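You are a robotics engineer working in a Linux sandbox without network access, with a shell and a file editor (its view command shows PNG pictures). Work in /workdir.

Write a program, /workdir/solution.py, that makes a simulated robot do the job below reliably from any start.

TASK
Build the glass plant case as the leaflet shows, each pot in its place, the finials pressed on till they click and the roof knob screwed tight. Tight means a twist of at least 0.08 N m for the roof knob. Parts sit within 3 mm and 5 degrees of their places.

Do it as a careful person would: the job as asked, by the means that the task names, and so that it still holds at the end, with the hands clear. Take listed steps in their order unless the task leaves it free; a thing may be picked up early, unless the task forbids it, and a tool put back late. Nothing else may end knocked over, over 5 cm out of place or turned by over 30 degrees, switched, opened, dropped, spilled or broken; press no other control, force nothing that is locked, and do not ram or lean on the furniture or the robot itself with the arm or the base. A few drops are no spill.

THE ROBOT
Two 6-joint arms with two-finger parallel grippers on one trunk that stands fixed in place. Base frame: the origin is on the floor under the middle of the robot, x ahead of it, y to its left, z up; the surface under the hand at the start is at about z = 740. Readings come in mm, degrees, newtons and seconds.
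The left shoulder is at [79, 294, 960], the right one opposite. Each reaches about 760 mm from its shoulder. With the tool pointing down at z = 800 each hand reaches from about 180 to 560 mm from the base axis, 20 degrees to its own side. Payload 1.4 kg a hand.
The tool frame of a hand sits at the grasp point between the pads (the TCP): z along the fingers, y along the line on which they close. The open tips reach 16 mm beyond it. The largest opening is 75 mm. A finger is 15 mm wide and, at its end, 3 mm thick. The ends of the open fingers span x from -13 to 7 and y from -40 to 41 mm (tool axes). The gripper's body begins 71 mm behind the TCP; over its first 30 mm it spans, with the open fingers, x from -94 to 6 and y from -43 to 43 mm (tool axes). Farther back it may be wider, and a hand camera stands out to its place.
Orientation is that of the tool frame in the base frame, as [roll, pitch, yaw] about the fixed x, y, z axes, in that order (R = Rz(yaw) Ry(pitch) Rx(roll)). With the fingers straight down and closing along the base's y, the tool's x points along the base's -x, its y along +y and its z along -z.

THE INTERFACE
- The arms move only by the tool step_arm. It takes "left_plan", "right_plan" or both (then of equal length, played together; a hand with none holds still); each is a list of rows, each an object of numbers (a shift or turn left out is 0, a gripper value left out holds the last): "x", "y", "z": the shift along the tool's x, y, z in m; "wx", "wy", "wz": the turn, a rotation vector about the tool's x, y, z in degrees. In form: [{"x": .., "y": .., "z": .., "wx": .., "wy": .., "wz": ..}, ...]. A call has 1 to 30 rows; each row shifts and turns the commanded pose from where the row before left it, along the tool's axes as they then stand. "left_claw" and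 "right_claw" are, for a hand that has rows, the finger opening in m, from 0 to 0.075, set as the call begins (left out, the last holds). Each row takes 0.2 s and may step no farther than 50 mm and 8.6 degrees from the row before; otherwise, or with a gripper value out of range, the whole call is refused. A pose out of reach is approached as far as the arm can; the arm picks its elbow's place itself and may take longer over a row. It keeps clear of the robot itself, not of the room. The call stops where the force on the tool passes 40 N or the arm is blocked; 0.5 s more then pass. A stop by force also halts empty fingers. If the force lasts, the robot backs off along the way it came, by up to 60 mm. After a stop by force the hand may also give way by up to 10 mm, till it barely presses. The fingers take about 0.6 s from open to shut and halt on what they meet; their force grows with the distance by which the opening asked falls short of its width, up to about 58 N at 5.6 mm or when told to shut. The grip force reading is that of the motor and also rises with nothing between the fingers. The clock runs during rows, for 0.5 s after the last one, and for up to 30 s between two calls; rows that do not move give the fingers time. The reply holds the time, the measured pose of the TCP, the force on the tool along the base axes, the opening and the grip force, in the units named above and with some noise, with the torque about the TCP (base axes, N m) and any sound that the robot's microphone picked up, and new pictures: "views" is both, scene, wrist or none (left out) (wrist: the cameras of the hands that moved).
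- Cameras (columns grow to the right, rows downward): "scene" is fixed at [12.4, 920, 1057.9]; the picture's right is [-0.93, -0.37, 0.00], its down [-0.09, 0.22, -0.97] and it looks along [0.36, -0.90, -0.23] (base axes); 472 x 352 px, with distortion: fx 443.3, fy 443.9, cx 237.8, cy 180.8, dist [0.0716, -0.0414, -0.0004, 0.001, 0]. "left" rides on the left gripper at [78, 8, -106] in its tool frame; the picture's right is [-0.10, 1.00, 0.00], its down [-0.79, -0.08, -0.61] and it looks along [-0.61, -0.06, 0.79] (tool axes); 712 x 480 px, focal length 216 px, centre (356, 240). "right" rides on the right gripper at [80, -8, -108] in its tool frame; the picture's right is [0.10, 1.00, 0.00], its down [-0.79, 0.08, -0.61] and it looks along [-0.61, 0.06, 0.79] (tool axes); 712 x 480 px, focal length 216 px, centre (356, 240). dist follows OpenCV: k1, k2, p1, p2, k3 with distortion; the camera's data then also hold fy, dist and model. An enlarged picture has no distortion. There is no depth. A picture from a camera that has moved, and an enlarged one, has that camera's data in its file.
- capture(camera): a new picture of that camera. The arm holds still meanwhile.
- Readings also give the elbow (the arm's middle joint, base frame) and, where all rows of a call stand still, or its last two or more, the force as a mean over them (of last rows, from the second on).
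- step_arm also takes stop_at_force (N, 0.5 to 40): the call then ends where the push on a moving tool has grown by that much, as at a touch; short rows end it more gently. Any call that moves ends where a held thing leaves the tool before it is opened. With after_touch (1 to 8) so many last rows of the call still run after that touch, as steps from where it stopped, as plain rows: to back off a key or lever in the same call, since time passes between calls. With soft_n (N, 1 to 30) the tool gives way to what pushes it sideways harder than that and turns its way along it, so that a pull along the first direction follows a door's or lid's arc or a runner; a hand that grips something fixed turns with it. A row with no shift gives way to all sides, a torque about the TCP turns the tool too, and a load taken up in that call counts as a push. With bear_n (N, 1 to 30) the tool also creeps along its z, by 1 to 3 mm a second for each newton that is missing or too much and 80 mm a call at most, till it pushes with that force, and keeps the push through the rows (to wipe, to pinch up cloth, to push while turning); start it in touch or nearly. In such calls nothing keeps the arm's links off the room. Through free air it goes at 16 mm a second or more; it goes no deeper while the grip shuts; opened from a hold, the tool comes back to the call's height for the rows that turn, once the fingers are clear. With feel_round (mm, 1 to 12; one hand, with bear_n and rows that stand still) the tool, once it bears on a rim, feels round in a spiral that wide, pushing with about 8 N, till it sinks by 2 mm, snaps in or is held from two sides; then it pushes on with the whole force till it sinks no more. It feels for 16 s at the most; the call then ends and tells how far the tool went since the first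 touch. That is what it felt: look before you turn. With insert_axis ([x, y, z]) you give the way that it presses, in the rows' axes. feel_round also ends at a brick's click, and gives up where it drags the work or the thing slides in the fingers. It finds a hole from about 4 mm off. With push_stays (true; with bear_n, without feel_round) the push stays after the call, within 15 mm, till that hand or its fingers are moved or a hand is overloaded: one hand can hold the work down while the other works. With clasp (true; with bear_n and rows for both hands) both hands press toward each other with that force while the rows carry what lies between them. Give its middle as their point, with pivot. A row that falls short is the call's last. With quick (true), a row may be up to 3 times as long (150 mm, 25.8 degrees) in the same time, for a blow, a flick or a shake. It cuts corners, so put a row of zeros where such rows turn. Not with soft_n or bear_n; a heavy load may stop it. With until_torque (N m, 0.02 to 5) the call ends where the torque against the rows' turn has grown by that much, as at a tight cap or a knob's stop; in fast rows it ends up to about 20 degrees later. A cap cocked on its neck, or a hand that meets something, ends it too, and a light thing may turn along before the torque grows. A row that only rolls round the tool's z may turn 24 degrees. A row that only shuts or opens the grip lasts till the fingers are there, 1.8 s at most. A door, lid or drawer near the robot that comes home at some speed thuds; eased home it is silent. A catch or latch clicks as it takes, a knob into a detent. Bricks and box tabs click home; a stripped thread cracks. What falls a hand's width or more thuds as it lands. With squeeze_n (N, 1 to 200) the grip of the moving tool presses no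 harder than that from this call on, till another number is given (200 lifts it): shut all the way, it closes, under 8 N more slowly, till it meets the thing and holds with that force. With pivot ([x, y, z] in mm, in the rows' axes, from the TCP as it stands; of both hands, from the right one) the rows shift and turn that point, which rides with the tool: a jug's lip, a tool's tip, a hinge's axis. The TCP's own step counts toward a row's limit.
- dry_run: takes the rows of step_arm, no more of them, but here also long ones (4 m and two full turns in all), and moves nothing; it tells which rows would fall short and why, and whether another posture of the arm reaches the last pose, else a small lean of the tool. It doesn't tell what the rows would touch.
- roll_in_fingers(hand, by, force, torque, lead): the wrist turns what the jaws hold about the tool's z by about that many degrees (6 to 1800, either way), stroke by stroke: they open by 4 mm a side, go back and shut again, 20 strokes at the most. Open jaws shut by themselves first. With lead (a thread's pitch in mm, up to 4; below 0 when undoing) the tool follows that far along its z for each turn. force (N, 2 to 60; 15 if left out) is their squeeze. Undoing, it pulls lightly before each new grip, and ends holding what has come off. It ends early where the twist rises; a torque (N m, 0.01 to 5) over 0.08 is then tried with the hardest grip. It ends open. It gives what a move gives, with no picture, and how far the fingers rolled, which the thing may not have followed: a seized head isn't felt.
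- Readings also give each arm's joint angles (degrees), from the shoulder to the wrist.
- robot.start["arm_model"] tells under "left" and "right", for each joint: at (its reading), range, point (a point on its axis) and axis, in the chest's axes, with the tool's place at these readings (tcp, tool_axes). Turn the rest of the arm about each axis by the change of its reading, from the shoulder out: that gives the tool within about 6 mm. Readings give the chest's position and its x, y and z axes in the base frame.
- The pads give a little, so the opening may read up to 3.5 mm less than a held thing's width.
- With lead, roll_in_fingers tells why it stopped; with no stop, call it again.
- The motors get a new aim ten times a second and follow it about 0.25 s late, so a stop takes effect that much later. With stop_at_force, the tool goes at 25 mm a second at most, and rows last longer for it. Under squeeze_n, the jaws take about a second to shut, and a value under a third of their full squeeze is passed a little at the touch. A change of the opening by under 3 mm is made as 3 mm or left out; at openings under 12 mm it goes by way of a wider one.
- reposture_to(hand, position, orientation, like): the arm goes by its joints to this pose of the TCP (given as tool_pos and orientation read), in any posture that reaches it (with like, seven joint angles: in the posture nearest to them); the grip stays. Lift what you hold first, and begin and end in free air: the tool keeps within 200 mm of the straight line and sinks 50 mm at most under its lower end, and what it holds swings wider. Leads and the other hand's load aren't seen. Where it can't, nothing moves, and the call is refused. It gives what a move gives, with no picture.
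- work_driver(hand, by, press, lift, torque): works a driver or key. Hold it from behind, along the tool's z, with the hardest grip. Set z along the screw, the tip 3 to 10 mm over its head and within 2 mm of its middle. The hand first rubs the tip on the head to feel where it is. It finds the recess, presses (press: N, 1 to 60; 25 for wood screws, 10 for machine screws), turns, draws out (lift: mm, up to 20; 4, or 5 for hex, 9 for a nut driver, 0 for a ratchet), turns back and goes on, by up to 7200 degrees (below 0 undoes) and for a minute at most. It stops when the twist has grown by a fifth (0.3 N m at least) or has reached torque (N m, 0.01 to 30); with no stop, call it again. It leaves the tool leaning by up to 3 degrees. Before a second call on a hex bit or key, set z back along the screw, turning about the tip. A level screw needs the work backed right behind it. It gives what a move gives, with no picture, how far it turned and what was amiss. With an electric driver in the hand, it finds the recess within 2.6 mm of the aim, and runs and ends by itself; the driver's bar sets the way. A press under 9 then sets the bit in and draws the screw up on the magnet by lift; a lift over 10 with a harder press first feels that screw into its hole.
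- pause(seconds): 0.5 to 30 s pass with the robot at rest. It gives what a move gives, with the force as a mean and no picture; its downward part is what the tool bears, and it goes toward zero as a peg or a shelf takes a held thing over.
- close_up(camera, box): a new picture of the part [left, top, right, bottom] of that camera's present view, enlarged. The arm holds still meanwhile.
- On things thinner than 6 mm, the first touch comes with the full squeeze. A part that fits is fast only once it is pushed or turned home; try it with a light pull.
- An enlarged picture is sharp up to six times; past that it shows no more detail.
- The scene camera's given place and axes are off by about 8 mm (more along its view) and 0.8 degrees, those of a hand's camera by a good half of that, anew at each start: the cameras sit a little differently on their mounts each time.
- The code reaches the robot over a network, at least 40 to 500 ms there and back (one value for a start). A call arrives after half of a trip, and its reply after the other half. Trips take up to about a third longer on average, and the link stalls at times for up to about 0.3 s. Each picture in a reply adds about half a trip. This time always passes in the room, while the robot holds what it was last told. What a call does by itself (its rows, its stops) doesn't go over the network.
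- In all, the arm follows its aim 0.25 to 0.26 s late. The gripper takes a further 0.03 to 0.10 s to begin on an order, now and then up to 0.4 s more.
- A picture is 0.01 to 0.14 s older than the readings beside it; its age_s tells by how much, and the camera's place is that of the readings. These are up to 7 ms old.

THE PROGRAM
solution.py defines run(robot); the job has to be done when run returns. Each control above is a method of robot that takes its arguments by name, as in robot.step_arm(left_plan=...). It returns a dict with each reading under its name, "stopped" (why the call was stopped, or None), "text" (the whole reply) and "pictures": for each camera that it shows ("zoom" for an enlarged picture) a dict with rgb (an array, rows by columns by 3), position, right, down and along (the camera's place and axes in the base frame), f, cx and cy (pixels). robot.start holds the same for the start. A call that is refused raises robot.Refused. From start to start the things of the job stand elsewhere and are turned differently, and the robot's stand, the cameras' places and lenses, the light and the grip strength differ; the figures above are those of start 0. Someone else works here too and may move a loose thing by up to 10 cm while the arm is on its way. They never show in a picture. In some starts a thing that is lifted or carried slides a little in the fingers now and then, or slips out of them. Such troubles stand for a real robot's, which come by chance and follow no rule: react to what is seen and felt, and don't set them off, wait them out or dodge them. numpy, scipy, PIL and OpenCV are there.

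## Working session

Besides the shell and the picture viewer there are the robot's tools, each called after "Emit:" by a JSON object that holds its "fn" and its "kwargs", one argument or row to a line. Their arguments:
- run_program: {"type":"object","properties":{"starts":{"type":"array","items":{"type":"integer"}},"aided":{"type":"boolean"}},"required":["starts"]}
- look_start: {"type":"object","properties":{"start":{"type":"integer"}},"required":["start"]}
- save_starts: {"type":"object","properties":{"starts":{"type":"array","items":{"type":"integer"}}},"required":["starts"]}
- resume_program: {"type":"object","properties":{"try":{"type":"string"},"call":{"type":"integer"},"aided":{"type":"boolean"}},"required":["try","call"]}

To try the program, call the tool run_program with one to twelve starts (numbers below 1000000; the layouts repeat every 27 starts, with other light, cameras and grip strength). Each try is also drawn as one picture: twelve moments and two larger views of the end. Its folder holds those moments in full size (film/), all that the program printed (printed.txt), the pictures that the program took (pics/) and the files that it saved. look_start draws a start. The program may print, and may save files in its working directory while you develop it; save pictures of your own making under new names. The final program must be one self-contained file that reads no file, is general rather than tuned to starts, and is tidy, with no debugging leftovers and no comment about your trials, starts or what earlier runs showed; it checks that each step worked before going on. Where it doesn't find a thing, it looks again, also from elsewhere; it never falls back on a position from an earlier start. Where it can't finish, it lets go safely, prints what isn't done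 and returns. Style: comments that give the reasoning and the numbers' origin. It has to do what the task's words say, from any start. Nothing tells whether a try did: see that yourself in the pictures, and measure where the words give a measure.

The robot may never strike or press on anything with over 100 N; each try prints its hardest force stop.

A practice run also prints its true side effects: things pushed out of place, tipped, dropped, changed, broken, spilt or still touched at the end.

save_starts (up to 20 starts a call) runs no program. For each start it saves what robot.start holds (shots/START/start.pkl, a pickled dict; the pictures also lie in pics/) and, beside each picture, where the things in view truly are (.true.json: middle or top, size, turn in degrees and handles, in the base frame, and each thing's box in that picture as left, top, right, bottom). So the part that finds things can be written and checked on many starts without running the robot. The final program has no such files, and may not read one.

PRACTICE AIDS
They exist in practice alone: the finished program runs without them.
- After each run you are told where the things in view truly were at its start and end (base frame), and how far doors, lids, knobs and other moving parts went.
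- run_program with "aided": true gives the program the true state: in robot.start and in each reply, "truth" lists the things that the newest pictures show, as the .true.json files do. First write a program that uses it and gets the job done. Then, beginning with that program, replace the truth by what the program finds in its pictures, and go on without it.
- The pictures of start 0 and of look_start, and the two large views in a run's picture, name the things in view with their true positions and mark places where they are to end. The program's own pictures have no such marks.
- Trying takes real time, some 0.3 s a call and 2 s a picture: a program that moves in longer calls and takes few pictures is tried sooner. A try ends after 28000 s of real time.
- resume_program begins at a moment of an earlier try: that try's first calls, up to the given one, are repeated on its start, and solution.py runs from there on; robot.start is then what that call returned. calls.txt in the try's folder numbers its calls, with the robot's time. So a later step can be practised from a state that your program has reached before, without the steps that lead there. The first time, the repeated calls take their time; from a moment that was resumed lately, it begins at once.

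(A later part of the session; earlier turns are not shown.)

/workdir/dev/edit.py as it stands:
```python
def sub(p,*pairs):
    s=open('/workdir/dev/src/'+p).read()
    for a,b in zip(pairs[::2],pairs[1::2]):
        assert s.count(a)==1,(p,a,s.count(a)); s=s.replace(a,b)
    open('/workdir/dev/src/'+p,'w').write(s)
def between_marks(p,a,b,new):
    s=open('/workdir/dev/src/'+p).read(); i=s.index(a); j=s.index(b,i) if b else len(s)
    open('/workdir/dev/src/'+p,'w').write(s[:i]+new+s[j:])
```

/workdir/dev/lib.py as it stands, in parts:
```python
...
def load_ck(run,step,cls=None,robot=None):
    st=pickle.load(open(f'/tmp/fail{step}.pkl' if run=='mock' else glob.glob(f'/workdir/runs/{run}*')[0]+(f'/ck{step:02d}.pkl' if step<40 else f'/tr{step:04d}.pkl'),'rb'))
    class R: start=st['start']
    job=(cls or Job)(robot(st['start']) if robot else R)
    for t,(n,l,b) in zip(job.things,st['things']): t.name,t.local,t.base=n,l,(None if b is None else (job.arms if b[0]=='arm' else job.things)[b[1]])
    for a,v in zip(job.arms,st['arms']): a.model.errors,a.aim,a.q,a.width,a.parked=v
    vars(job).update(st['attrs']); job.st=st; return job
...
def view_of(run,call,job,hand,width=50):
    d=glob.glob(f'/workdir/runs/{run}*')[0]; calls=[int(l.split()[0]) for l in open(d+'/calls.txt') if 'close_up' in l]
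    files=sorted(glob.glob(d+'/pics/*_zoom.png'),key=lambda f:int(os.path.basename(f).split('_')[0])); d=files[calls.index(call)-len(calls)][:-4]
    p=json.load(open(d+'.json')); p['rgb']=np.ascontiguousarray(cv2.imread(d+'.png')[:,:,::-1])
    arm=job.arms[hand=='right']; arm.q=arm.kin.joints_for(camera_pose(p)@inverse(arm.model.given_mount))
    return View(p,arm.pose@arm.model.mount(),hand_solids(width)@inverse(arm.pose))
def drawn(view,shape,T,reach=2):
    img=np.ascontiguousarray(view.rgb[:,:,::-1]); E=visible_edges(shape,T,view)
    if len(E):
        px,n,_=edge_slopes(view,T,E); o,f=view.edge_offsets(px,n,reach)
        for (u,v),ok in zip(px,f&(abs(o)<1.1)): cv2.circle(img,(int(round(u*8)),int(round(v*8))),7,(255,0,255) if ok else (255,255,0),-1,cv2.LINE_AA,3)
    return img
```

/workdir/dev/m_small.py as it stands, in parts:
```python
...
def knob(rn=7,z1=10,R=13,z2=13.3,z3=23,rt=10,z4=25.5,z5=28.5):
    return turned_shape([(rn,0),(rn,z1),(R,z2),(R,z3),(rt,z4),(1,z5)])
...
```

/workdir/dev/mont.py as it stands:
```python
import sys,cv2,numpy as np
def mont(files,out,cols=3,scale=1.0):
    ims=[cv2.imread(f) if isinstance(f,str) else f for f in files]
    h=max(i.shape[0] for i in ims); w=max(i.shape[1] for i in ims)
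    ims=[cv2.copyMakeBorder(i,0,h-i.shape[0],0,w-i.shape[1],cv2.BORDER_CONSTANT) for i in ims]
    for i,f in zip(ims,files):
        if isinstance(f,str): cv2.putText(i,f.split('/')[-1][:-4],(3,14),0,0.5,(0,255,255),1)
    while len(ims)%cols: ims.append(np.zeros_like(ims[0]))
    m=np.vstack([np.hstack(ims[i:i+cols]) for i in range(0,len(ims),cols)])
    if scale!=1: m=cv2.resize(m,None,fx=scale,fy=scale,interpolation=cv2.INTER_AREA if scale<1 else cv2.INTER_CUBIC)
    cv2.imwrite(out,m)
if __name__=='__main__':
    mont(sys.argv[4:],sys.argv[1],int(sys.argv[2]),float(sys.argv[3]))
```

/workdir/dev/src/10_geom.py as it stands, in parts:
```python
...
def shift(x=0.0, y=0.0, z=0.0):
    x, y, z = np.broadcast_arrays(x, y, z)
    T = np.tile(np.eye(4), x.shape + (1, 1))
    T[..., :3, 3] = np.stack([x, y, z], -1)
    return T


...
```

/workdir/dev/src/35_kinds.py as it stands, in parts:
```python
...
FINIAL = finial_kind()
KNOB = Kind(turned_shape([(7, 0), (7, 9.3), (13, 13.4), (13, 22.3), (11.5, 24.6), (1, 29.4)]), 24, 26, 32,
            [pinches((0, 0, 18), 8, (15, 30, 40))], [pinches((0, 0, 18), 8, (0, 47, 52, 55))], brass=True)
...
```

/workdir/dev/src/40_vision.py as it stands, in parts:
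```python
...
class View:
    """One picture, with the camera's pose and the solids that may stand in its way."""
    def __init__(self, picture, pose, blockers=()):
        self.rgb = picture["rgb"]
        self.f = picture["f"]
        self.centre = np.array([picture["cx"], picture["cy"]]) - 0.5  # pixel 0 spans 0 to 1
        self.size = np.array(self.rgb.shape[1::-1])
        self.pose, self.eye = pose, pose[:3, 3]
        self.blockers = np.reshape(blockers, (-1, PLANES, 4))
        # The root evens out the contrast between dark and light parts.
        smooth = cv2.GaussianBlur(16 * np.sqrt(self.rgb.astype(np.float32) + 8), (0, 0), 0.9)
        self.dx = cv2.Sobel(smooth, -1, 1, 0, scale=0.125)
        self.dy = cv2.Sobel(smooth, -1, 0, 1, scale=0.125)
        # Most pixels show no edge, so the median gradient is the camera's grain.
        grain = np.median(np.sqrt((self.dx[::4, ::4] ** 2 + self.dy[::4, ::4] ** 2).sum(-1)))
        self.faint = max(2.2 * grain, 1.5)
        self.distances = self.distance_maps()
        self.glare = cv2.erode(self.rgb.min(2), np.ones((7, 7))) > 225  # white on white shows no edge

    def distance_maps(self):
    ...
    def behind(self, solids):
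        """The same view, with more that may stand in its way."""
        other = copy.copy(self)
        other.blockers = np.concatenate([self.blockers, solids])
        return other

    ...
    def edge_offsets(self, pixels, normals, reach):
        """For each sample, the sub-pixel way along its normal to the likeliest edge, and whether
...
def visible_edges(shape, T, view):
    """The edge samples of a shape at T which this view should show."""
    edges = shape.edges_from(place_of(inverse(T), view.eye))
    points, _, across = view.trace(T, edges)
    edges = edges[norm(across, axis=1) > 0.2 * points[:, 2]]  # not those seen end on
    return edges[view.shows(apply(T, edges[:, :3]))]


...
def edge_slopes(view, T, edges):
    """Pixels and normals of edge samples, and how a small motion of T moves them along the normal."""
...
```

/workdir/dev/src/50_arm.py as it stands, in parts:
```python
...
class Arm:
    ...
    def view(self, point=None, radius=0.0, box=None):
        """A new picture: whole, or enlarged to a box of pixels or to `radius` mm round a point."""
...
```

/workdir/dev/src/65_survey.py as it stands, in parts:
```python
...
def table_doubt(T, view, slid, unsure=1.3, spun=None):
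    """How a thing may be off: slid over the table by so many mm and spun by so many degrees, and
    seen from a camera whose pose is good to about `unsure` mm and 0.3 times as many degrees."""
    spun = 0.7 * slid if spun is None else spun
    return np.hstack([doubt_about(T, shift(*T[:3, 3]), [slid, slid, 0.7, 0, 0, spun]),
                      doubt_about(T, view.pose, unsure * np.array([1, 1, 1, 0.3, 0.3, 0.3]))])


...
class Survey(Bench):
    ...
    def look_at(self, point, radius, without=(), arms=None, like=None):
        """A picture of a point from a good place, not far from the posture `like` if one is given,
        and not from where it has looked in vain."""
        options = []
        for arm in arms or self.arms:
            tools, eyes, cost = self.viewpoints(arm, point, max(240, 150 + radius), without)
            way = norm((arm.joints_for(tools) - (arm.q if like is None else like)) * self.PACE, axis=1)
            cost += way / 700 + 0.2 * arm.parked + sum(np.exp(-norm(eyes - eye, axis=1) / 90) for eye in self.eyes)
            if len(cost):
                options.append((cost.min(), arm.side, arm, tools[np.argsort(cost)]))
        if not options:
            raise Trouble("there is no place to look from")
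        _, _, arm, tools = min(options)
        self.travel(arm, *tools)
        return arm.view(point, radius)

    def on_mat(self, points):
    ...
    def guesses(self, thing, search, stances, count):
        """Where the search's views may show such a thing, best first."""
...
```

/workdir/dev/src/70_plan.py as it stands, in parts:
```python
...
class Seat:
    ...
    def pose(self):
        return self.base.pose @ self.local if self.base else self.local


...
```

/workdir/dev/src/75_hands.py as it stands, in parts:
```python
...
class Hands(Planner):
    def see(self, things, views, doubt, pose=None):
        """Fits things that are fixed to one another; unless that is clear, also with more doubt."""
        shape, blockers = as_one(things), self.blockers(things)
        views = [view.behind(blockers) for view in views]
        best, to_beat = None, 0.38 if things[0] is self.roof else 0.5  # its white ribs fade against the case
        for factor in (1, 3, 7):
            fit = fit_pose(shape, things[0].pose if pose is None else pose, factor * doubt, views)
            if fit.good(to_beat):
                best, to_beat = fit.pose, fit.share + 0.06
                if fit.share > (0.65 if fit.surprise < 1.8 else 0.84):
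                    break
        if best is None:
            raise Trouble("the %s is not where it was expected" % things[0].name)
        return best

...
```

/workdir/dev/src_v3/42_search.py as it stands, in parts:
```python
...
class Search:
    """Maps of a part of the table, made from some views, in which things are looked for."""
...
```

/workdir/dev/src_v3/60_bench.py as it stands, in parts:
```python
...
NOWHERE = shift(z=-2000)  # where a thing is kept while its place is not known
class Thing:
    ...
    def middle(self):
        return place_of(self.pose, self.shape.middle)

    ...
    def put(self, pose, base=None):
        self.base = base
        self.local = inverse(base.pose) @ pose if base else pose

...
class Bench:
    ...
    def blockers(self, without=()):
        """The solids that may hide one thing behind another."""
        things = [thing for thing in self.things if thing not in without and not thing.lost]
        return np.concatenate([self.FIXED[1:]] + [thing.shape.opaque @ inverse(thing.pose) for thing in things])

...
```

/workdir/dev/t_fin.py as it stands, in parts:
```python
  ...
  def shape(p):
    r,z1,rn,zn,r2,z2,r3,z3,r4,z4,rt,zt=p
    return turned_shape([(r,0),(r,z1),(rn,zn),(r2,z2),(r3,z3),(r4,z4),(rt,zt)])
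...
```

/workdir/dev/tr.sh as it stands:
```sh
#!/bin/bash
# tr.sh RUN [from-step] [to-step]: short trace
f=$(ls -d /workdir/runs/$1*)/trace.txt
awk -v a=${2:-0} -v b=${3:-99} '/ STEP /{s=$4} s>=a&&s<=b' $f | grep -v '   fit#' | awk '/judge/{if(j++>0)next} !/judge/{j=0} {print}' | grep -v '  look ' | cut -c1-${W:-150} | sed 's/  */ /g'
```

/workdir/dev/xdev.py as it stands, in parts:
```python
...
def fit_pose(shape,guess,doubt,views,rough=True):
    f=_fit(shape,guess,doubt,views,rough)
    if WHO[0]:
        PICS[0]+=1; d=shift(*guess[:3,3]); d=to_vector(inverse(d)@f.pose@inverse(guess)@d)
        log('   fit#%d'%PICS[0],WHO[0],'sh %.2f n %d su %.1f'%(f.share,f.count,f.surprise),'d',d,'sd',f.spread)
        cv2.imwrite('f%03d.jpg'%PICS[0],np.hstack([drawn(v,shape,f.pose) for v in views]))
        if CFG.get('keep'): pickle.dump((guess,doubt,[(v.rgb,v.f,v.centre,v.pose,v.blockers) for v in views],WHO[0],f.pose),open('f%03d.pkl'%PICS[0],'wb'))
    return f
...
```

View /tmp/m.png

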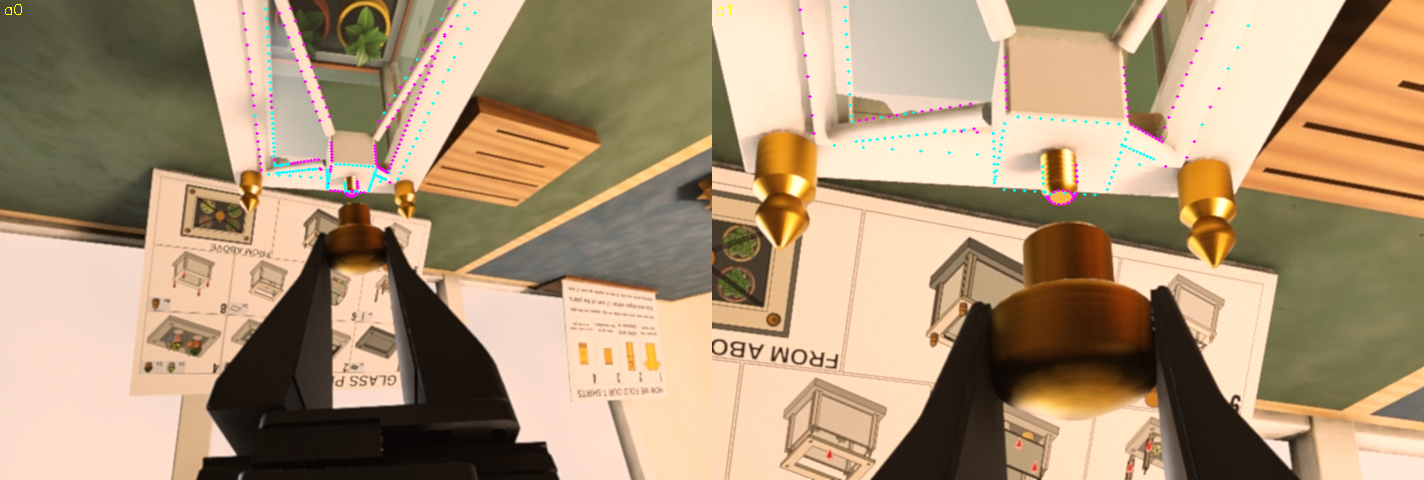

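```bash
cd /workdir/dev; cat > e1.py <<'EOF'
from edit import *
sub('40_vision.py','''        self.glare = cv2.erode(self.rgb.min(2), np.ones((7, 7))) > 225  # white on white shows no edge
''','''        # Where the picture is burnt out, white on white shows no edge.
        grey = self.rgb.mean(2, dtype=np.float32)
        self.glare = cv2.erode(grey, np.ones((7, 7))) > max(0.92 * np.percentile(grey[::4, ::4], 99), 180)
''')
EOF
./py e1.py; ./py t_knobseat.py left | grep -E 'knob|^   [15] 1'
cat > t2.py <<'EOF'
from lib import *
job=load_ck('036',1)
print([ (t.name,t.middle.round()) for t in job.things if t.kind.brass])
EOF
./py t2.py; W=150 ./tr.sh 036 55 100 | head -40
```

```text
036 (716, 717) left knob [414.73  63.57 958.99] seat [412.58  62.82 944.7 ]
   1 1 share 0.68 n 240 sur 2.2 [2.99 0.58 1.96]  roof: 0.68 240 0.3 [3.03 0.6  1.96]
   5 1 share 0.71 n 391 sur 1.6 [2.33 1.04 1.46]  roof: 0.69 242 1.8 [3.16 0.71 1.78]
036 (721, 722) left knob [414.46  64.06 960.73] seat [413.49  62.71 944.7 ]
   1 1 share 0.71 n 258 sur 1.8 [2.14 0.41 1.58]  roof: 0.71 259 0.2 [2.18 0.41 1.57]
   5 1 share 0.73 n 396 sur 1.0 [1.27 0.93 1.11]  roof: 0.72 262 2.1 [2.22 0.47 1.45]
036 (731, 732) left knob [416.41  63.3  946.12] seat [413.49  62.71 944.7 ]
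   1 1 share 0.63 n 212 sur 1.5 [2.44 0.44 0.14]  roof: 0.64 217 0.4 [2.58 0.5  0.11]
   5 1 share 0.73 n 389 sur 1.2 [ 1.54  1.1  -0.05]  roof: 0.62 213 1.8 [2.63 0.57 0.14]
034 (684, 685) left knob [352.95  73.52 944.5 ] seat [352.95  73.52 944.7 ]
   1 1 share 0.77 n 300 sur 3.2 [4.51 2.96 1.18]  roof: 0.77 301 0.3 [4.54 2.96 1.17]
   5 1 share 0.74 n 407 sur 2.1 [3.04 1.52 0.5 ]  roof: 0.77 301 3.4 [4.65 2.87 1.08]
034 (693, 694) left knob [352.95  73.52 944.5 ] seat [352.95  73.52 944.7 ]
   1 1 share 0.72 n 306 sur 2.9 [ 3.84  2.28 -0.65]  roof: 0.75 318 0.6 [ 3.91  2.33 -0.65]
   5 1 share 0.72 n 402 sur 2.0 [ 2.2   0.93 -1.02]  roof: 0.74 313 3.4 [ 3.89  2.21 -0.65]
[('knob', array([315.,  36., 755.])), ('finial', array([ 339., -368.,  747.])), ('finial', array([253., -61., 747.])), ('finial', array([ 260., -203.,  747.])), ('finial', array([ 717., -142.,  747.]))]
```

```bash
cd /workdir/dev; sed -i 's/None, 0.38 if things\[0\] is self.roof/None, 0.42 if things[0] is self.roof/' src/75_hands.py; cat tr.sh; grep -E '^\[(6[0-9]|7[0-9]|8[0-9]|9[0-9]) ' ../runs/036*/trace.txt | cut -c1-130 | grep -v ' 0\.[012][0-9] ' | head -50
```

```text
#!/bin/bash
# tr.sh RUN [from-step] [to-step]: short trace
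f=$(ls -d /workdir/runs/$1*)/trace.txt
awk -v a=${2:-0} -v b=${3:-99} '/ STEP /{s=$4} s>=a&&s<=b' $f | grep -v '   fit#' | awk '/judge/{if(j++>0)next} !/judge/{j=0} {print}' | grep -v '  look ' | cut -c1-${W:-150} | sed 's/  */ /g'
[61 97s]  find pane rack True [547. 345.]
[61 100s]  find post stand True [ 581. -286.]
[61 102s]  find leaflet True [759. 155.]
[61 104s]  find frame True [ 376. -140.]
[61 106s]  find roof True [571. -63.]
[61 108s]  find grid True [315. 237.]
[63 118s]   look [289. 460. 760.]
[65 120s]   look [667. 416. 758.]
[65 120s]     judge pot 0.79 [663.44 415.91 741.47] [0.4  0.33 0.27]
[65 121s]  find pot True [427. 423.] [415. 309.] [288. 461.] [663. 416.]
[67 125s]   look [317.  33. 753.]
[67 125s]     judge knob 0.36 [312.75  31.38 737.42] [0.57 0.35 0.1 ]
[69 129s]   look [214. 722. 756.]
[69 129s]     judge knob 0.33 [176.54 691.5  739.97] [0.45 0.34 0.2 ]
[71 132s]   look [218. 280. 755.]
[73 135s]   look [317. 598. 755.]
[73 135s]  find knob False [0. 0.]
[75 139s]   look [503. 123. 750.]
[75 139s]     judge knob 0.32 [726.09  33.51 742.99] [0.42 0.33 0.24]
[75 139s]  find knob False [0. 0.]
[77 142s]   look [503. 123. 750.]
[77 142s]     judge knob 0.69 [412.45 301.17 738.75] [0.49 0.34 0.17]
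[77 142s]  find knob False [0. 0.]
[79 145s]   look [476.  61. 750.]
[79 145s]  find knob False [0. 0.]
[81 147s]   look [476. 235. 750.]
[81 148s]  find knob False [0. 0.]
[83 151s]   look [646.  61. 750.]
[83 152s]  find knob False [0. 0.]
[85 154s]   look [646. 235. 750.]
[85 155s]  find knob False [0. 0.]
[87 159s]   look [306.  61. 750.]
[87 159s]     judge knob 0.34 [220.44 213.12 740.35] [0.45 0.36 0.18]
[87 159s]     judge knob 0.62 [221.42 -11.51 740.88] [0.57 0.31 0.12]
[89 161s]   look [221. -11. 756.]
[91 164s]   look [220. 213. 755.]
[91 164s]  find knob False [0. 0.]
[93 166s]   look [306. 235. 750.]
[93 166s]     judge knob 0.78 [315.07  35.83 742.18] [0.53 0.34 0.12]
[93 166s]     judge knob 0.32 [218.82 280.81 739.86] [0.55 0.33 0.12]
[93 167s]     judge knob 0.35 [481.85 269.49 742.39] [0.56 0.31 0.14]
[93 167s]     judge knob 0.34 [238.69 231.11 739.27] [0.44 0.34 0.22]
[93 167s]  find knob True [315.  36.]
[96 179s]   look [ 262. -204.  747.]
[96 179s]     judge finial 0.90 [ 258.81 -217.32  747.28] [0.54 0.37 0.11]
[96 179s]     judge finial 0.86 [ 258.76 -217.34  747.36] [0.54 0.37 0.1 ]
[96 179s]     judge finial 0.37 [ 229.56 -223.48  747.25] [0.49 0.33 0.18]
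[98 181s]   look [ 707. -142.  746.]
[98 182s]     judge finial 0.87 [ 702.14 -142.03  747.22] [0.49 0.38 0.14]
[98 182s]     judge finial 0.47 [ 722.79 -143.33  747.51] [0.49 0.38 0.14]
```

```bash
cd /workdir/dev; cat > t2.py <<'EOF'
from lib import *
job=load_ck('036',1)
T0=job.knob.pose; print(T0[:3,3])
job.knob.put(NOWHERE)
for hand in ('left','right'):
    v=view_of('036',67,job,hand,0).behind(job.blockers())
    for g in (T0,):
        fit=fit_pose(KNOB.shape,g,table_doubt(g,v,4,spun=15),[v])
        print(hand,fit.share,fit.count,fit.surprise,fit.pose[:3,3],v.faint)
        cv2.imwrite(f'/tmp/a_{hand}.png',drawn(v,KNOB.shape,fit.pose))
    s=Search([v],4,T0[:2,3],[KNOB.shape.radius+30]*2)
    print([(round(m,2),p[:3,3].round()) for m,p,c in job.guesses(job.knob,s,KNOB.stances,4)])
EOF
./py t2.py; python3 mont.py /tmp/m.png 2 1 /tmp/a_left.png /tmp/a_right.png
```

```text
[315.06  35.92 740.  ]
left 0.21686746987951808 18 1.6580190072913066 [312.28  31.39 738.53] 1.5
[(np.float64(0.38), array([312.,  31., 738.])), (0.0, array([    0.,     0., -2000.])), (np.float64(0.0), array([285.,   2., 740.]))]
right 0.0 0 0.0 [315.06  35.92 740.  ] 1.5
[(0.0, array([    0.,     0., -2000.])), (0.0, array([325.,  18., 740.]))]
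```

View /tmp/m.png

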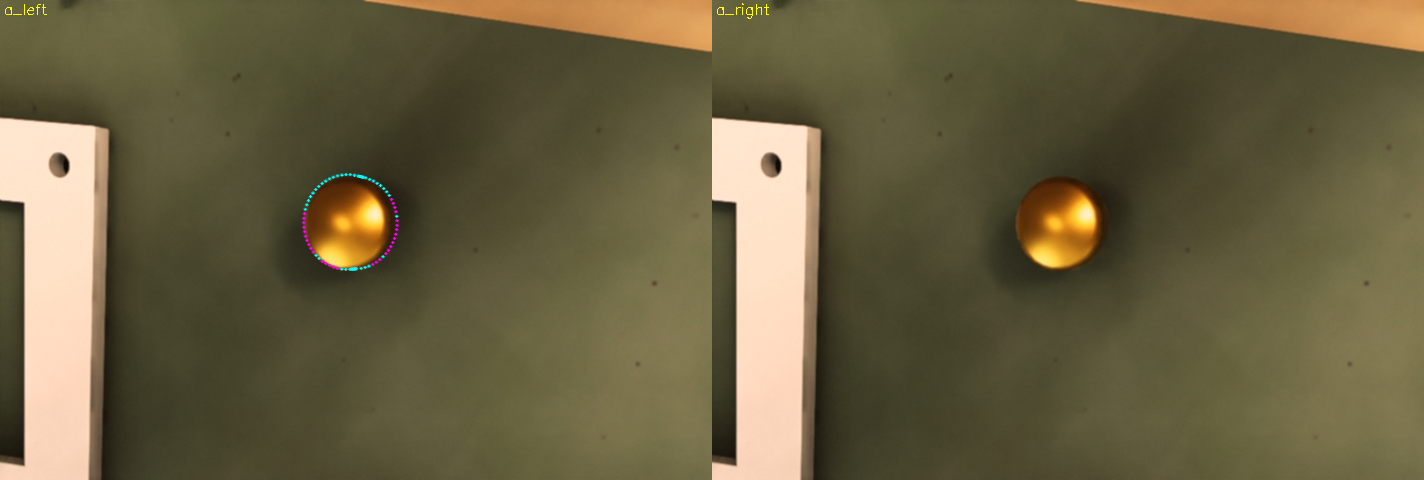

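```bash
cd /workdir/dev; cat > e1.py <<'EOF'
from edit import *
sub('35_kinds.py','[(7, 0), (7, 9.3), (13, 13.4), (13, 22.3), (11.5, 24.6), (1, 29.4)]','[(7, 0), (7, 9), (12.9, 13.3), (12.9, 22.4), (11.5, 24.5), (1, 29.3)]')
sub('65_survey.py','''        return arm.view(point, radius)
''','''        return arm.view(point, max(radius, 100))  # more detail would only show the shapes' own errors
''')
EOF
./py e1.py
cat > t2.py <<'EOF'
from lib import *
job=load_ck('036',1)
T0=job.knob.pose; print(T0[:3,3])
job.knob.put(NOWHERE)
v=view_of('036',67,job,'left',0)
for k in (1,0.7):
    rgb=cv2.resize(v.rgb,None,fx=k,fy=k,interpolation=cv2.INTER_AREA)
    w=View(dict(rgb=rgb,f=v.f*k,cx=(v.centre[0]+.5)*k,cy=(v.centre[1]+.5)*k),v.pose).behind(job.blockers())
    s=Search([w],4,T0[:2,3],[KNOB.shape.radius+30]*2)
    print([(round(m,2),p[:3,3].round()) for m,p,c in job.guesses(job.knob,s,KNOB.stances,4)])
EOF
./py t2.py; cat src/50_arm.py src/60_bench.py
```

```text
[315.06  35.92 740.  ]
[(np.float64(0.2), array([312.,  31., 738.])), (0.0, array([    0.,     0., -2000.])), (np.float64(0.0), array([289.,   2., 740.]))]
[(np.float64(0.29), array([312.,  32., 738.])), (0.0, array([    0.,     0., -2000.])), (np.float64(0.0), array([289.,   2., 740.]))]


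# ---------------------------------------------------------------------------------------------
# Moving and looking with one arm
# ---------------------------------------------------------------------------------------------

class Trouble(Exception):
    """A step did not work out."""


def camera_pose(picture):
    T = shift(*picture["position"])
    axes = np.array([picture["right"], picture["down"], picture["along"]]).T
    T[:3, :3] = Rotation.from_matrix(axes).as_matrix()
    return T


class Arm:
    """Poses given to and by this class are true poses; joint angles are readings."""

    def __init__(self, robot, hand):
        self.robot, self.hand = robot, hand
        self.side = 1 if hand == "left" else -1
        self.kin = Kinematics(robot.start["arm_model"][hand], np.array(robot.start["chest position"]))
        self.held_width = 0.0  # what the fingers read when they closed on their load
        self.clicked = False
        self.note(robot.start)
        mount = inverse(self.kin.forward(self.q)) @ camera_pose(robot.start["pictures"][hand])
        self.model = ArmModel(self.kin, mount)
        self.aim = self.kin.forward(self.q)  # the commanded pose, in the readings' terms
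        self.sag = np.zeros(3)  # how far off its command the tool last came to rest in free air
        self.parked = False

    def note(self, reply):
        read = shift(*reply[self.hand + "_tool_pos"])
        read[:3, :3] = Rotation.from_euler("xyz", reply[self.hand + "_orientation"], degrees=True).as_matrix()
        self.q = self.kin.joints_for(read)
        self.width = reply[self.hand + "_width"]
        self.force = np.array(reply[self.hand + "_ft_force"])
        self.twist = reply[self.hand + "_ft_torque"][2]
        self.clicked |= any(sound in reply["text"] for sound in ("snap", "click"))
        self.reply = reply

    def resync(self):
        """After the robot has changed the command by itself, that is taken to be where the tool is."""
        self.aim = self.kin.forward(self.q)

    @property
    def slipped(self):
        return self.width < max(self.held_width - 5, self.held_width / 2)

    @property
    def pose(self):
        return self.model.true_pose(self.q)

    def joints_for(self, T):
        return self.model.joints_for(T)

    def play(self, rows, opening=None, **options):
        """Sends rows of (shift in mm, turn in degrees). Says whether the robot stopped them."""
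        keys = ("x", "y", "z", "wx", "wy", "wz")
        plan = [dict(zip(keys, map(float, np.multiply(row, [1e-3] * 3 + [1] * 3)))) for row in rows]
        if opening is not None:
            options[self.hand + "_claw"] = float(np.clip(opening, 0, 75)) / 1000
        for first in range(0, len(plan), 30):
            self.note(self.robot.step_arm(**{self.hand + "_plan": plan[first:first + 30]}, **options))
            if self.reply["stopped"]:
                self.resync()
                break
        else:
            self.aim = functools.reduce(np.matmul, from_vector(rows), self.aim)
        if self.slipped:
            raise Trouble("the %s hand lost its load" % self.hand)
        return bool(self.reply["stopped"])

    def follow(self, postures, stride=40.0, wait=0, **options):
        """Passes through these postures, at up to `stride` mm a row, easing in and out, after
        `wait` rows at rest."""
        corners = np.vstack([self.kin.joints_for(self.aim), postures])
        fine = np.vstack([np.linspace(a, b, 12, endpoint=False) for a, b in zip(corners, corners[1:])]
                         + [corners[-1:]])
        poses = self.kin.forward(fine)
        distance, angle = gap(poses[:-1], poses[1:])
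        way = np.r_[0, np.cumsum(np.maximum(distance, 5.5 * angle))] / stride
        count = int(np.ceil(way[-1] + 1.0)) if way[-1] > 0.3 else 1
        speeds = np.minimum(np.minimum(np.arange(count), np.arange(count)[::-1]) / 2 + 0.5, 1)
        marks = np.r_[0, np.cumsum(speeds)] / speeds.sum() * way[-1]
        poses = self.kin.forward(np.transpose([np.interp(marks, way, joint) for joint in fine.T]))
        rows = np.pad(to_vector(inverse(poses[:-1]) @ poses[1:]), ((wait, 1), (0, 0)))
        return self.play(rows, **options)

    @property
    def aimed(self):
        """Where the tool would be if nothing held it back."""
        return self.model.true_pose(self.kin.joints_for(self.aim))

    @property
    def lag(self):
        """How far the tool is held above its command."""
        return self.pose[2, 3] - self.aimed[2, 3]

    def slide(self, *goals, stride=25.0, **options):
        """Moves the command straight to each goal in turn."""
        poses = [between(A, B, np.linspace(0, 1, 2 + int(gap(A, B)[0] / 12))[1:])
                 for A, B in zip((self.aimed, *goals), goals)]
        return self.follow(self.joints_for(np.concatenate(poses)), stride, **options)

    def nudge(self, goal, point, share, down=0.0):
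        """Changes the command by a share of what the tool lacks to the goal, turning about a point
        of the tool frame, and takes it `down` besides."""
        here = shift(*place_of(self.pose, point))
        miss = to_vector(inverse(here) @ goal @ inverse(self.pose) @ here)
        return self.slide(raised(here @ from_vector(share * miss) @ inverse(here) @ self.aimed, -down), stride=12)

    def settle(self, goal, points=((0, 0, 0),), within=0.6):
        """Brings some points of the tool frame to where they are at the goal. The joints stick and
        then slip by about a millimetre, so each correction takes only part of the miss."""
        for _ in range(5):
            if norm((apply(goal, points) - apply(self.pose, points)) * [1, 1, 0.5], axis=1).max() < within:
                break
            self.nudge(goal, np.mean(points, 0), 0.7)
        self.sag = np.clip((self.pose - self.aimed)[:3, 3], -3, 3)

    def set_fingers(self, opening, **options):
        self.play([np.zeros(6)], opening, **options)

    def picture(self, box):
        return self.robot.close_up(camera=self.hand, box=[float(side) for side in box])["pictures"]["zoom"]

    def view(self, point=None, radius=0.0, box=None):
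        """A new picture: whole, or enlarged to a box of pixels or to `radius` mm round a point."""
        whole = self.robot.start["pictures"][self.hand]
        size = np.array(whole["rgb"].shape[1::-1], float)
        if point is not None:
            seen = place_of(inverse(self.pose @ self.model.mount()), point)
            depth = max(seen[2], 30)
            half = size / 2 * np.clip(2 * radius * whole["f"] / depth / size[1], 1 / 6, 1)
            middle = np.clip(seen[:2] / depth * whole["f"] + size / 2, half, size - half)
            box = (*(middle - half), *(middle + half))
        picture = self.picture(box or (0, 0, *size))
        return View(picture, self.pose @ self.model.mount(), hand_solids(self.width) @ inverse(self.pose))


# ---------------------------------------------------------------------------------------------
# What stands on the table, and how the arms get about without touching it
# ---------------------------------------------------------------------------------------------

NOWHERE = shift(z=-2000)  # where a thing is kept while its place is not known


class Thing:
    """A part or a holder. Its pose is kept relative to `base`: a holder, the plinth or an arm."""

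    def __init__(self, name, kind, local=NOWHERE, base=None):
        self.name, self.kind, self.shape = name, kind, kind.shape
        self.local, self.base = local, base

    @property
    def pose(self):
        return self.base.pose @ self.local if self.base else self.local

    @property
    def middle(self):
        return place_of(self.pose, self.shape.middle)

    @property
    def lost(self):
        return self.pose[2, 3] < 0

    def put(self, pose, base=None):
        self.base = base
        self.local = inverse(base.pose) @ pose if base else pose

    def lay(self, seen):
        """Notes that it lies on the table, in the stance nearest to how it was seen."""
        stance = min(self.kind.stances, key=lambda stance: abs(lean_of(stance) - lean_of(seen)))
        yaw = bearing(seen[:, 2]) if lean_of(stance) > 45 else yaw_of(seen)
        foot = place_of(seen, self.shape.middle) - place_of(turn(Z_AXIS, yaw) @ stance, self.shape.middle)
        self.put(flat_pose(foot[0], foot[1], TABLE, yaw) @ stance)


class Bench:
    # The table (set low, since fingertips must come close to it), the arms' platform with their
    # feet and its mast, and a ceiling below what the mast carries.
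    FIXED = [box(0, 2000, -2000, 2000, 0, TABLE - 3), box(-300, 176, -420, 420, 780, 850),
             block(55, 55, 850, 1010, 68, 300), block(55, 55, 850, 1010, 68, -300),
             block(50, 50, 850, 2000, -50), block(2000, 2000, 1400, 2000)]
    PACE = np.array([7, 7, 6, 4, 4, 2.5])  # about how many mm the hand moves per degree of a joint

    def __init__(self, robot):
        self.arms = [Arm(robot, "left"), Arm(robot, "right")]
        self.things = []
        self.barred = []  # further room that is kept out of

    def add(self, *details):
        self.things.append(Thing(*details))
        return self.things[-1]

    def carried(self, arm):
        return next((thing for thing in self.things if thing.base is arm), None)

    def family(self, thing):
        return [thing] + [other for other in self.things if other.base is thing]

    def solids(self, without=()):
        things = [thing for thing in self.things if thing not in without and not thing.lost]
        return np.concatenate([np.array(self.FIXED + self.barred)]
                              + [thing.shape.solids @ inverse(thing.pose) for thing in things])

    def blockers(self, without=()):
        """The solids that may hide one thing behind another."""
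        things = [thing for thing in self.things if thing not in without and not thing.lost]
        return np.concatenate([self.FIXED[1:]] + [thing.shape.opaque @ inverse(thing.pose) for thing in things])

    def clearance(self, arm, q, width, solids, load=None):
        """For each posture, the least room between these solids and the hand, the forearm and a
        load (points in the tool frame), or between the hand and its own upper arm."""
        q = np.reshape(q, (-1, 6))
        if len(q) > 60:
            return np.concatenate([self.clearance(arm, some, width, solids, load)
                                   for some in np.array_split(q, 2)])
        spheres = hand_spheres(round(width), tuple(arm.model.given_mount[:3, 3]))
        if load is not None:
            spheres = np.vstack([spheres, np.c_[load, np.zeros(len(load))]])
        centres = apply(arm.model.true_pose(q), spheres[:, :3])
        links, points = arm.kin.links(q + arm.model.joint_errors(q)), arm.kin.points
        shoulder, elbow, fourth = (place_of(links[j], points[j])[:, None] for j in (1, 2, 3))
        motor = place_of(links[3], points[4] - (46, 0, 0))[:, None]  # that of joint 5 stands out
        forearm = np.hstack([motor, fourth + np.linspace(0, 0.7, 4)[:, None] * (elbow - fourth)])
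        along = np.clip(((centres - shoulder) * unit(elbow - shoulder)).sum(-1, keepdims=True), 0, 264)
        own = norm(centres - shoulder - along * unit(elbow - shoulder), axis=-1) - 36
        solids = np.concatenate([solids, [block(70, 70, 850, 1300, 75, -315 * arm.side)]])  # the parked arm
        room = np.minimum(depth_outside(solids, centres), own) - spheres[:, 3]
        return np.minimum(room.min(1), depth_outside(solids, forearm).min(1) - 44)

    @staticmethod
    def stopovers(arm, ends):
        """Postures that a way between two others is likely to need."""
        back = np.array([0, -1, 0, 1, 0, 0])  # this raises the wrist at any reach and keeps its pitch
        sides = []
        for q in ends:
            tool = arm.model.true_pose(q)
            near = arm.joints_for(np.concatenate([raised(tool, [40, 90, 150]), tool @ shift(z=[-50, -100])]))
            sides.append(np.vstack([q + np.outer(range(4, 45, 5), back), near, near + 10 * back, near + 20 * back]))
        # Turning the hand while it is drawn in or stretched out gets it round things that it can't
        # pass over.
        rng = np.random.default_rng(0)
        first, last = (rng.choice(side, 130) for side in sides)
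        middles = first + rng.uniform(0, 1, first.shape) * (last - first)
        middles += rng.uniform(-1, 1, first.shape) * [10, 8, 25, 25, 15, 15]
        return np.clip(np.vstack([*sides, middles]), *(arm.kin.limits + [3, -3]).T)

    def route(self, arm, goal, width):
        """Postures that lead to the goal with room to spare, or None. It is the shortest way in a
        net of stopovers, whose links are only checked when they are about to be used."""
        held = self.carried(arm)
        solids = self.solids([held])
        load = apply(held.local, held.shape.hull) if held else None
        ends = np.array([arm.q, goal])
        room = self.clearance(arm, ends, width, solids, load)
        if room[1] < -2 or arm.kin.slack(goal) < -1:
            return None

        def apart(a, b):
            return norm((a[:, None] - b) * self.PACE, axis=-1)

        def spare(q):
            # A moving arm cuts corners by a centimetre, so the room must grow away from the ends.
            wanted = np.minimum((room + 0.06 * apart(q, ends)).min(1), 14) - 1
            return self.clearance(arm, q, width, solids, load) - wanted

        @functools.cache
        def spare_between(a, b):
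            return spare(np.linspace(nodes[a], nodes[b], 3 + int(lengths[a, b] / 20))).min()

        nodes = self.stopovers(arm, ends)
        nodes = np.vstack([ends, nodes[(arm.kin.slack(nodes) > -5) & (spare(nodes) > -2)]])
        lengths = apart(nodes, nodes)
        for allowance in (0, 5):
            costs = lengths + 25
            for _ in range(400):
                before = dijkstra(costs, indices=1, return_predecessors=True)[1]
                way = [0]
                while way[-1] not in (1, -9999):
                    way.append(before[way[-1]])
                if way[-1] != 1:
                    break
                blocked = [(a, b) for a, b in zip(way, way[1:]) if spare_between(a, b) < -allowance]
                if not blocked:
                    return nodes[way[1:]]
                for a, b in blocked:
                    costs[a, b] = costs[b, a] = np.inf
        return None

    def go(self, arm, *choices, opening=None):
        if gap(arm.pose, arm.aimed)[0] > 6:
            arm.resync()
        ways = (self.route(arm, arm.joints_for(tool), opening or arm.width) for tool in choices[:6])
        way = next((way for way in ways if way is not None), None)
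        if way is None:
            raise Trouble("no free way for the %s arm" % arm.hand)
        arm.parked = False
        if arm.follow(way, 36 if self.carried(arm) else 46, opening=opening):
            raise Trouble("the %s arm was stopped: %s" % (arm.hand, arm.reply["stopped"]))

    def park(self, arm):
        """Out to its own side, where the other arm never comes."""
        if not arm.parked:
            self.go(arm, pointing((225, 510 * arm.side, 1010), 50 * arm.side))
            arm.parked = True

    def travel(self, arm, *choices, opening=None):
        """Goes to the first of these tool poses that there is a way to."""
        for other in self.arms:
            if other is not arm:
                self.park(other)
        self.go(arm, *choices, opening=opening)

    def viewpoints(self, arm, point, distance, without=()):
        """Tool poses that the arm can take with a point about this far off in the clear part of
        its camera's view, the camera's places, and a cost for each."""
        turned, tilt, side, back = combinations(range(-90, 91, 30), range(-15, 61, 15), (-25, 0, 25),
                                                np.array([1, 1.35, 1.8, 2.4]) * (distance - 120))
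        # The point is put 20 degrees off the fingers' line, where they hide least.
        tools = (pointing(point, bearing(point[:2] - arm.kin.base), tilt, side) @ turn(Z_AXIS, -turned)
                 @ shift(0.36 * (back + 108) - 80, 0, -back))
        q = arm.joints_for(tools)
        keep = np.flatnonzero(arm.kin.slack(q) > 4)
        keep = keep[self.clearance(arm, q[keep], arm.width, self.solids([self.carried(arm)])) > 16]
        eyes = place_of(tools[keep], arm.model.given_mount[:3, 3])
        slant = np.degrees(np.arccos(unit(eyes - point)[:, 2]))
        blockers = self.blockers(without)
        blocked = sum(hidden(blockers, point + (9 * a, 9 * b, 0), eyes, 2) for a, b in CORNERS)
        return tools[keep], eyes, norm(eyes - point, axis=1) / distance + (slant / 60) ** 2 + 0.5 * blocked
```

```bash
cd /workdir/dev; cat > t2.py <<'EOF'
from lib import *
job=load_ck('036',1)
T0=job.knob.pose; print(T0[:3,3])
job.knob.put(NOWHERE)
v=view_of('036',67,job,'left',0)
print(v.eye, v.f)
g=shift(312,31,740)
for unsure in (1.3,4,10):
    fit=fit_pose(KNOB.shape,g,table_doubt(g,v,4,unsure,spun=15),[v])
    print(unsure,fit.share,fit.count,fit.surprise,fit.pose[:3,3])
    E=visible_edges(KNOB.shape,fit.pose,v); px,n,_=edge_slopes(v,fit.pose,E); o,f=v.edge_offsets(px,n,5)
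    c=px.mean(0); a=np.degrees(np.arctan2(*(px-c).T[::-1])); s=np.sign(((px-c)*n).sum(1)); i=np.argsort(a)
    print(' '.join('%d:%s'%(a[k],'%.1f'%(o[k]*s[k]) if f[k] else '-') for k in i[::3]))
img=cv2.resize(v.rgb[150:300,275:425,::-1],None,fx=5,fy=5,interpolation=cv2.INTER_CUBIC)
gm=np.sqrt((v.dx**2+v.dy**2).sum(2))[150:300,275:425]
cv2.imwrite('/tmp/m.png',np.hstack([img,cv2.cvtColor(cv2.resize(np.uint8(np.clip(gm*12,0,255)),None,fx=5,fy=5),cv2.COLOR_GRAY2BGR)]))
EOF
./py t2.py
```

```text
[315.06  35.92 740.  ]
[ 303.78  114.52 1092.31] 1119.8
1.3 0.15853658536585366 13 1.488668679581313 [312.26  31.4  737.98]
-175:0.6 -159:-1.1 -143:-1.2 -127:-1.6 -111:-1.7 -96:-1.9 -81:-1.5 -79:-1.5 -76:-1.5 -71:-1.6 -56:-2.4 -39:-1.8 -23:-0.1 -6:-0.8 10:0.0 27:-0.0 44:0.0 60:-0.1 75:-3.3 85:-1.4 87:-1.3 90:-1.2 100:-0.7 115:-0.1 130:-0.4 146:0.5 162:1.4 178:0.7
4 0.7682926829268293 63 2.0881058574945186 [312.49  29.98 731.51]
-179:-0.4 -163:0.4 -146:0.3 -131:-0.1 -115:-0.4 -100:-0.6 -84:-0.3 -80:-0.4 -77:-0.4 -75:-0.4 -59:-1.2 -43:-1.3 -27:0.4 -10:-0.8 6:0.1 23:0.9 40:0.4 56:0.3 71:-3.3 84:-1.0 87:-0.9 89:-0.8 96:-0.4 111:0.4 126:0.8 142:1.5 158:2.2 174:-0.4
10 0.7926829268292683 65 1.0220271752341081 [312.41  29.77 730.58]
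-177:-0.6 -161:0.5 -145:0.4 -129:0.1 -113:-0.1 -98:-0.2 -83:0.0 -81:-0.0 -78:-0.1 -73:-0.2 -58:-1.1 -42:-1.1 -25:0.5 -8:-0.5 8:0.3 25:0.5 42:0.4 58:0.4 73:-3.1 83:-1.1 86:-0.9 88:-0.9 98:-0.4 113:0.4 128:0.7 144:1.7 160:2.6 176:-0.3
```

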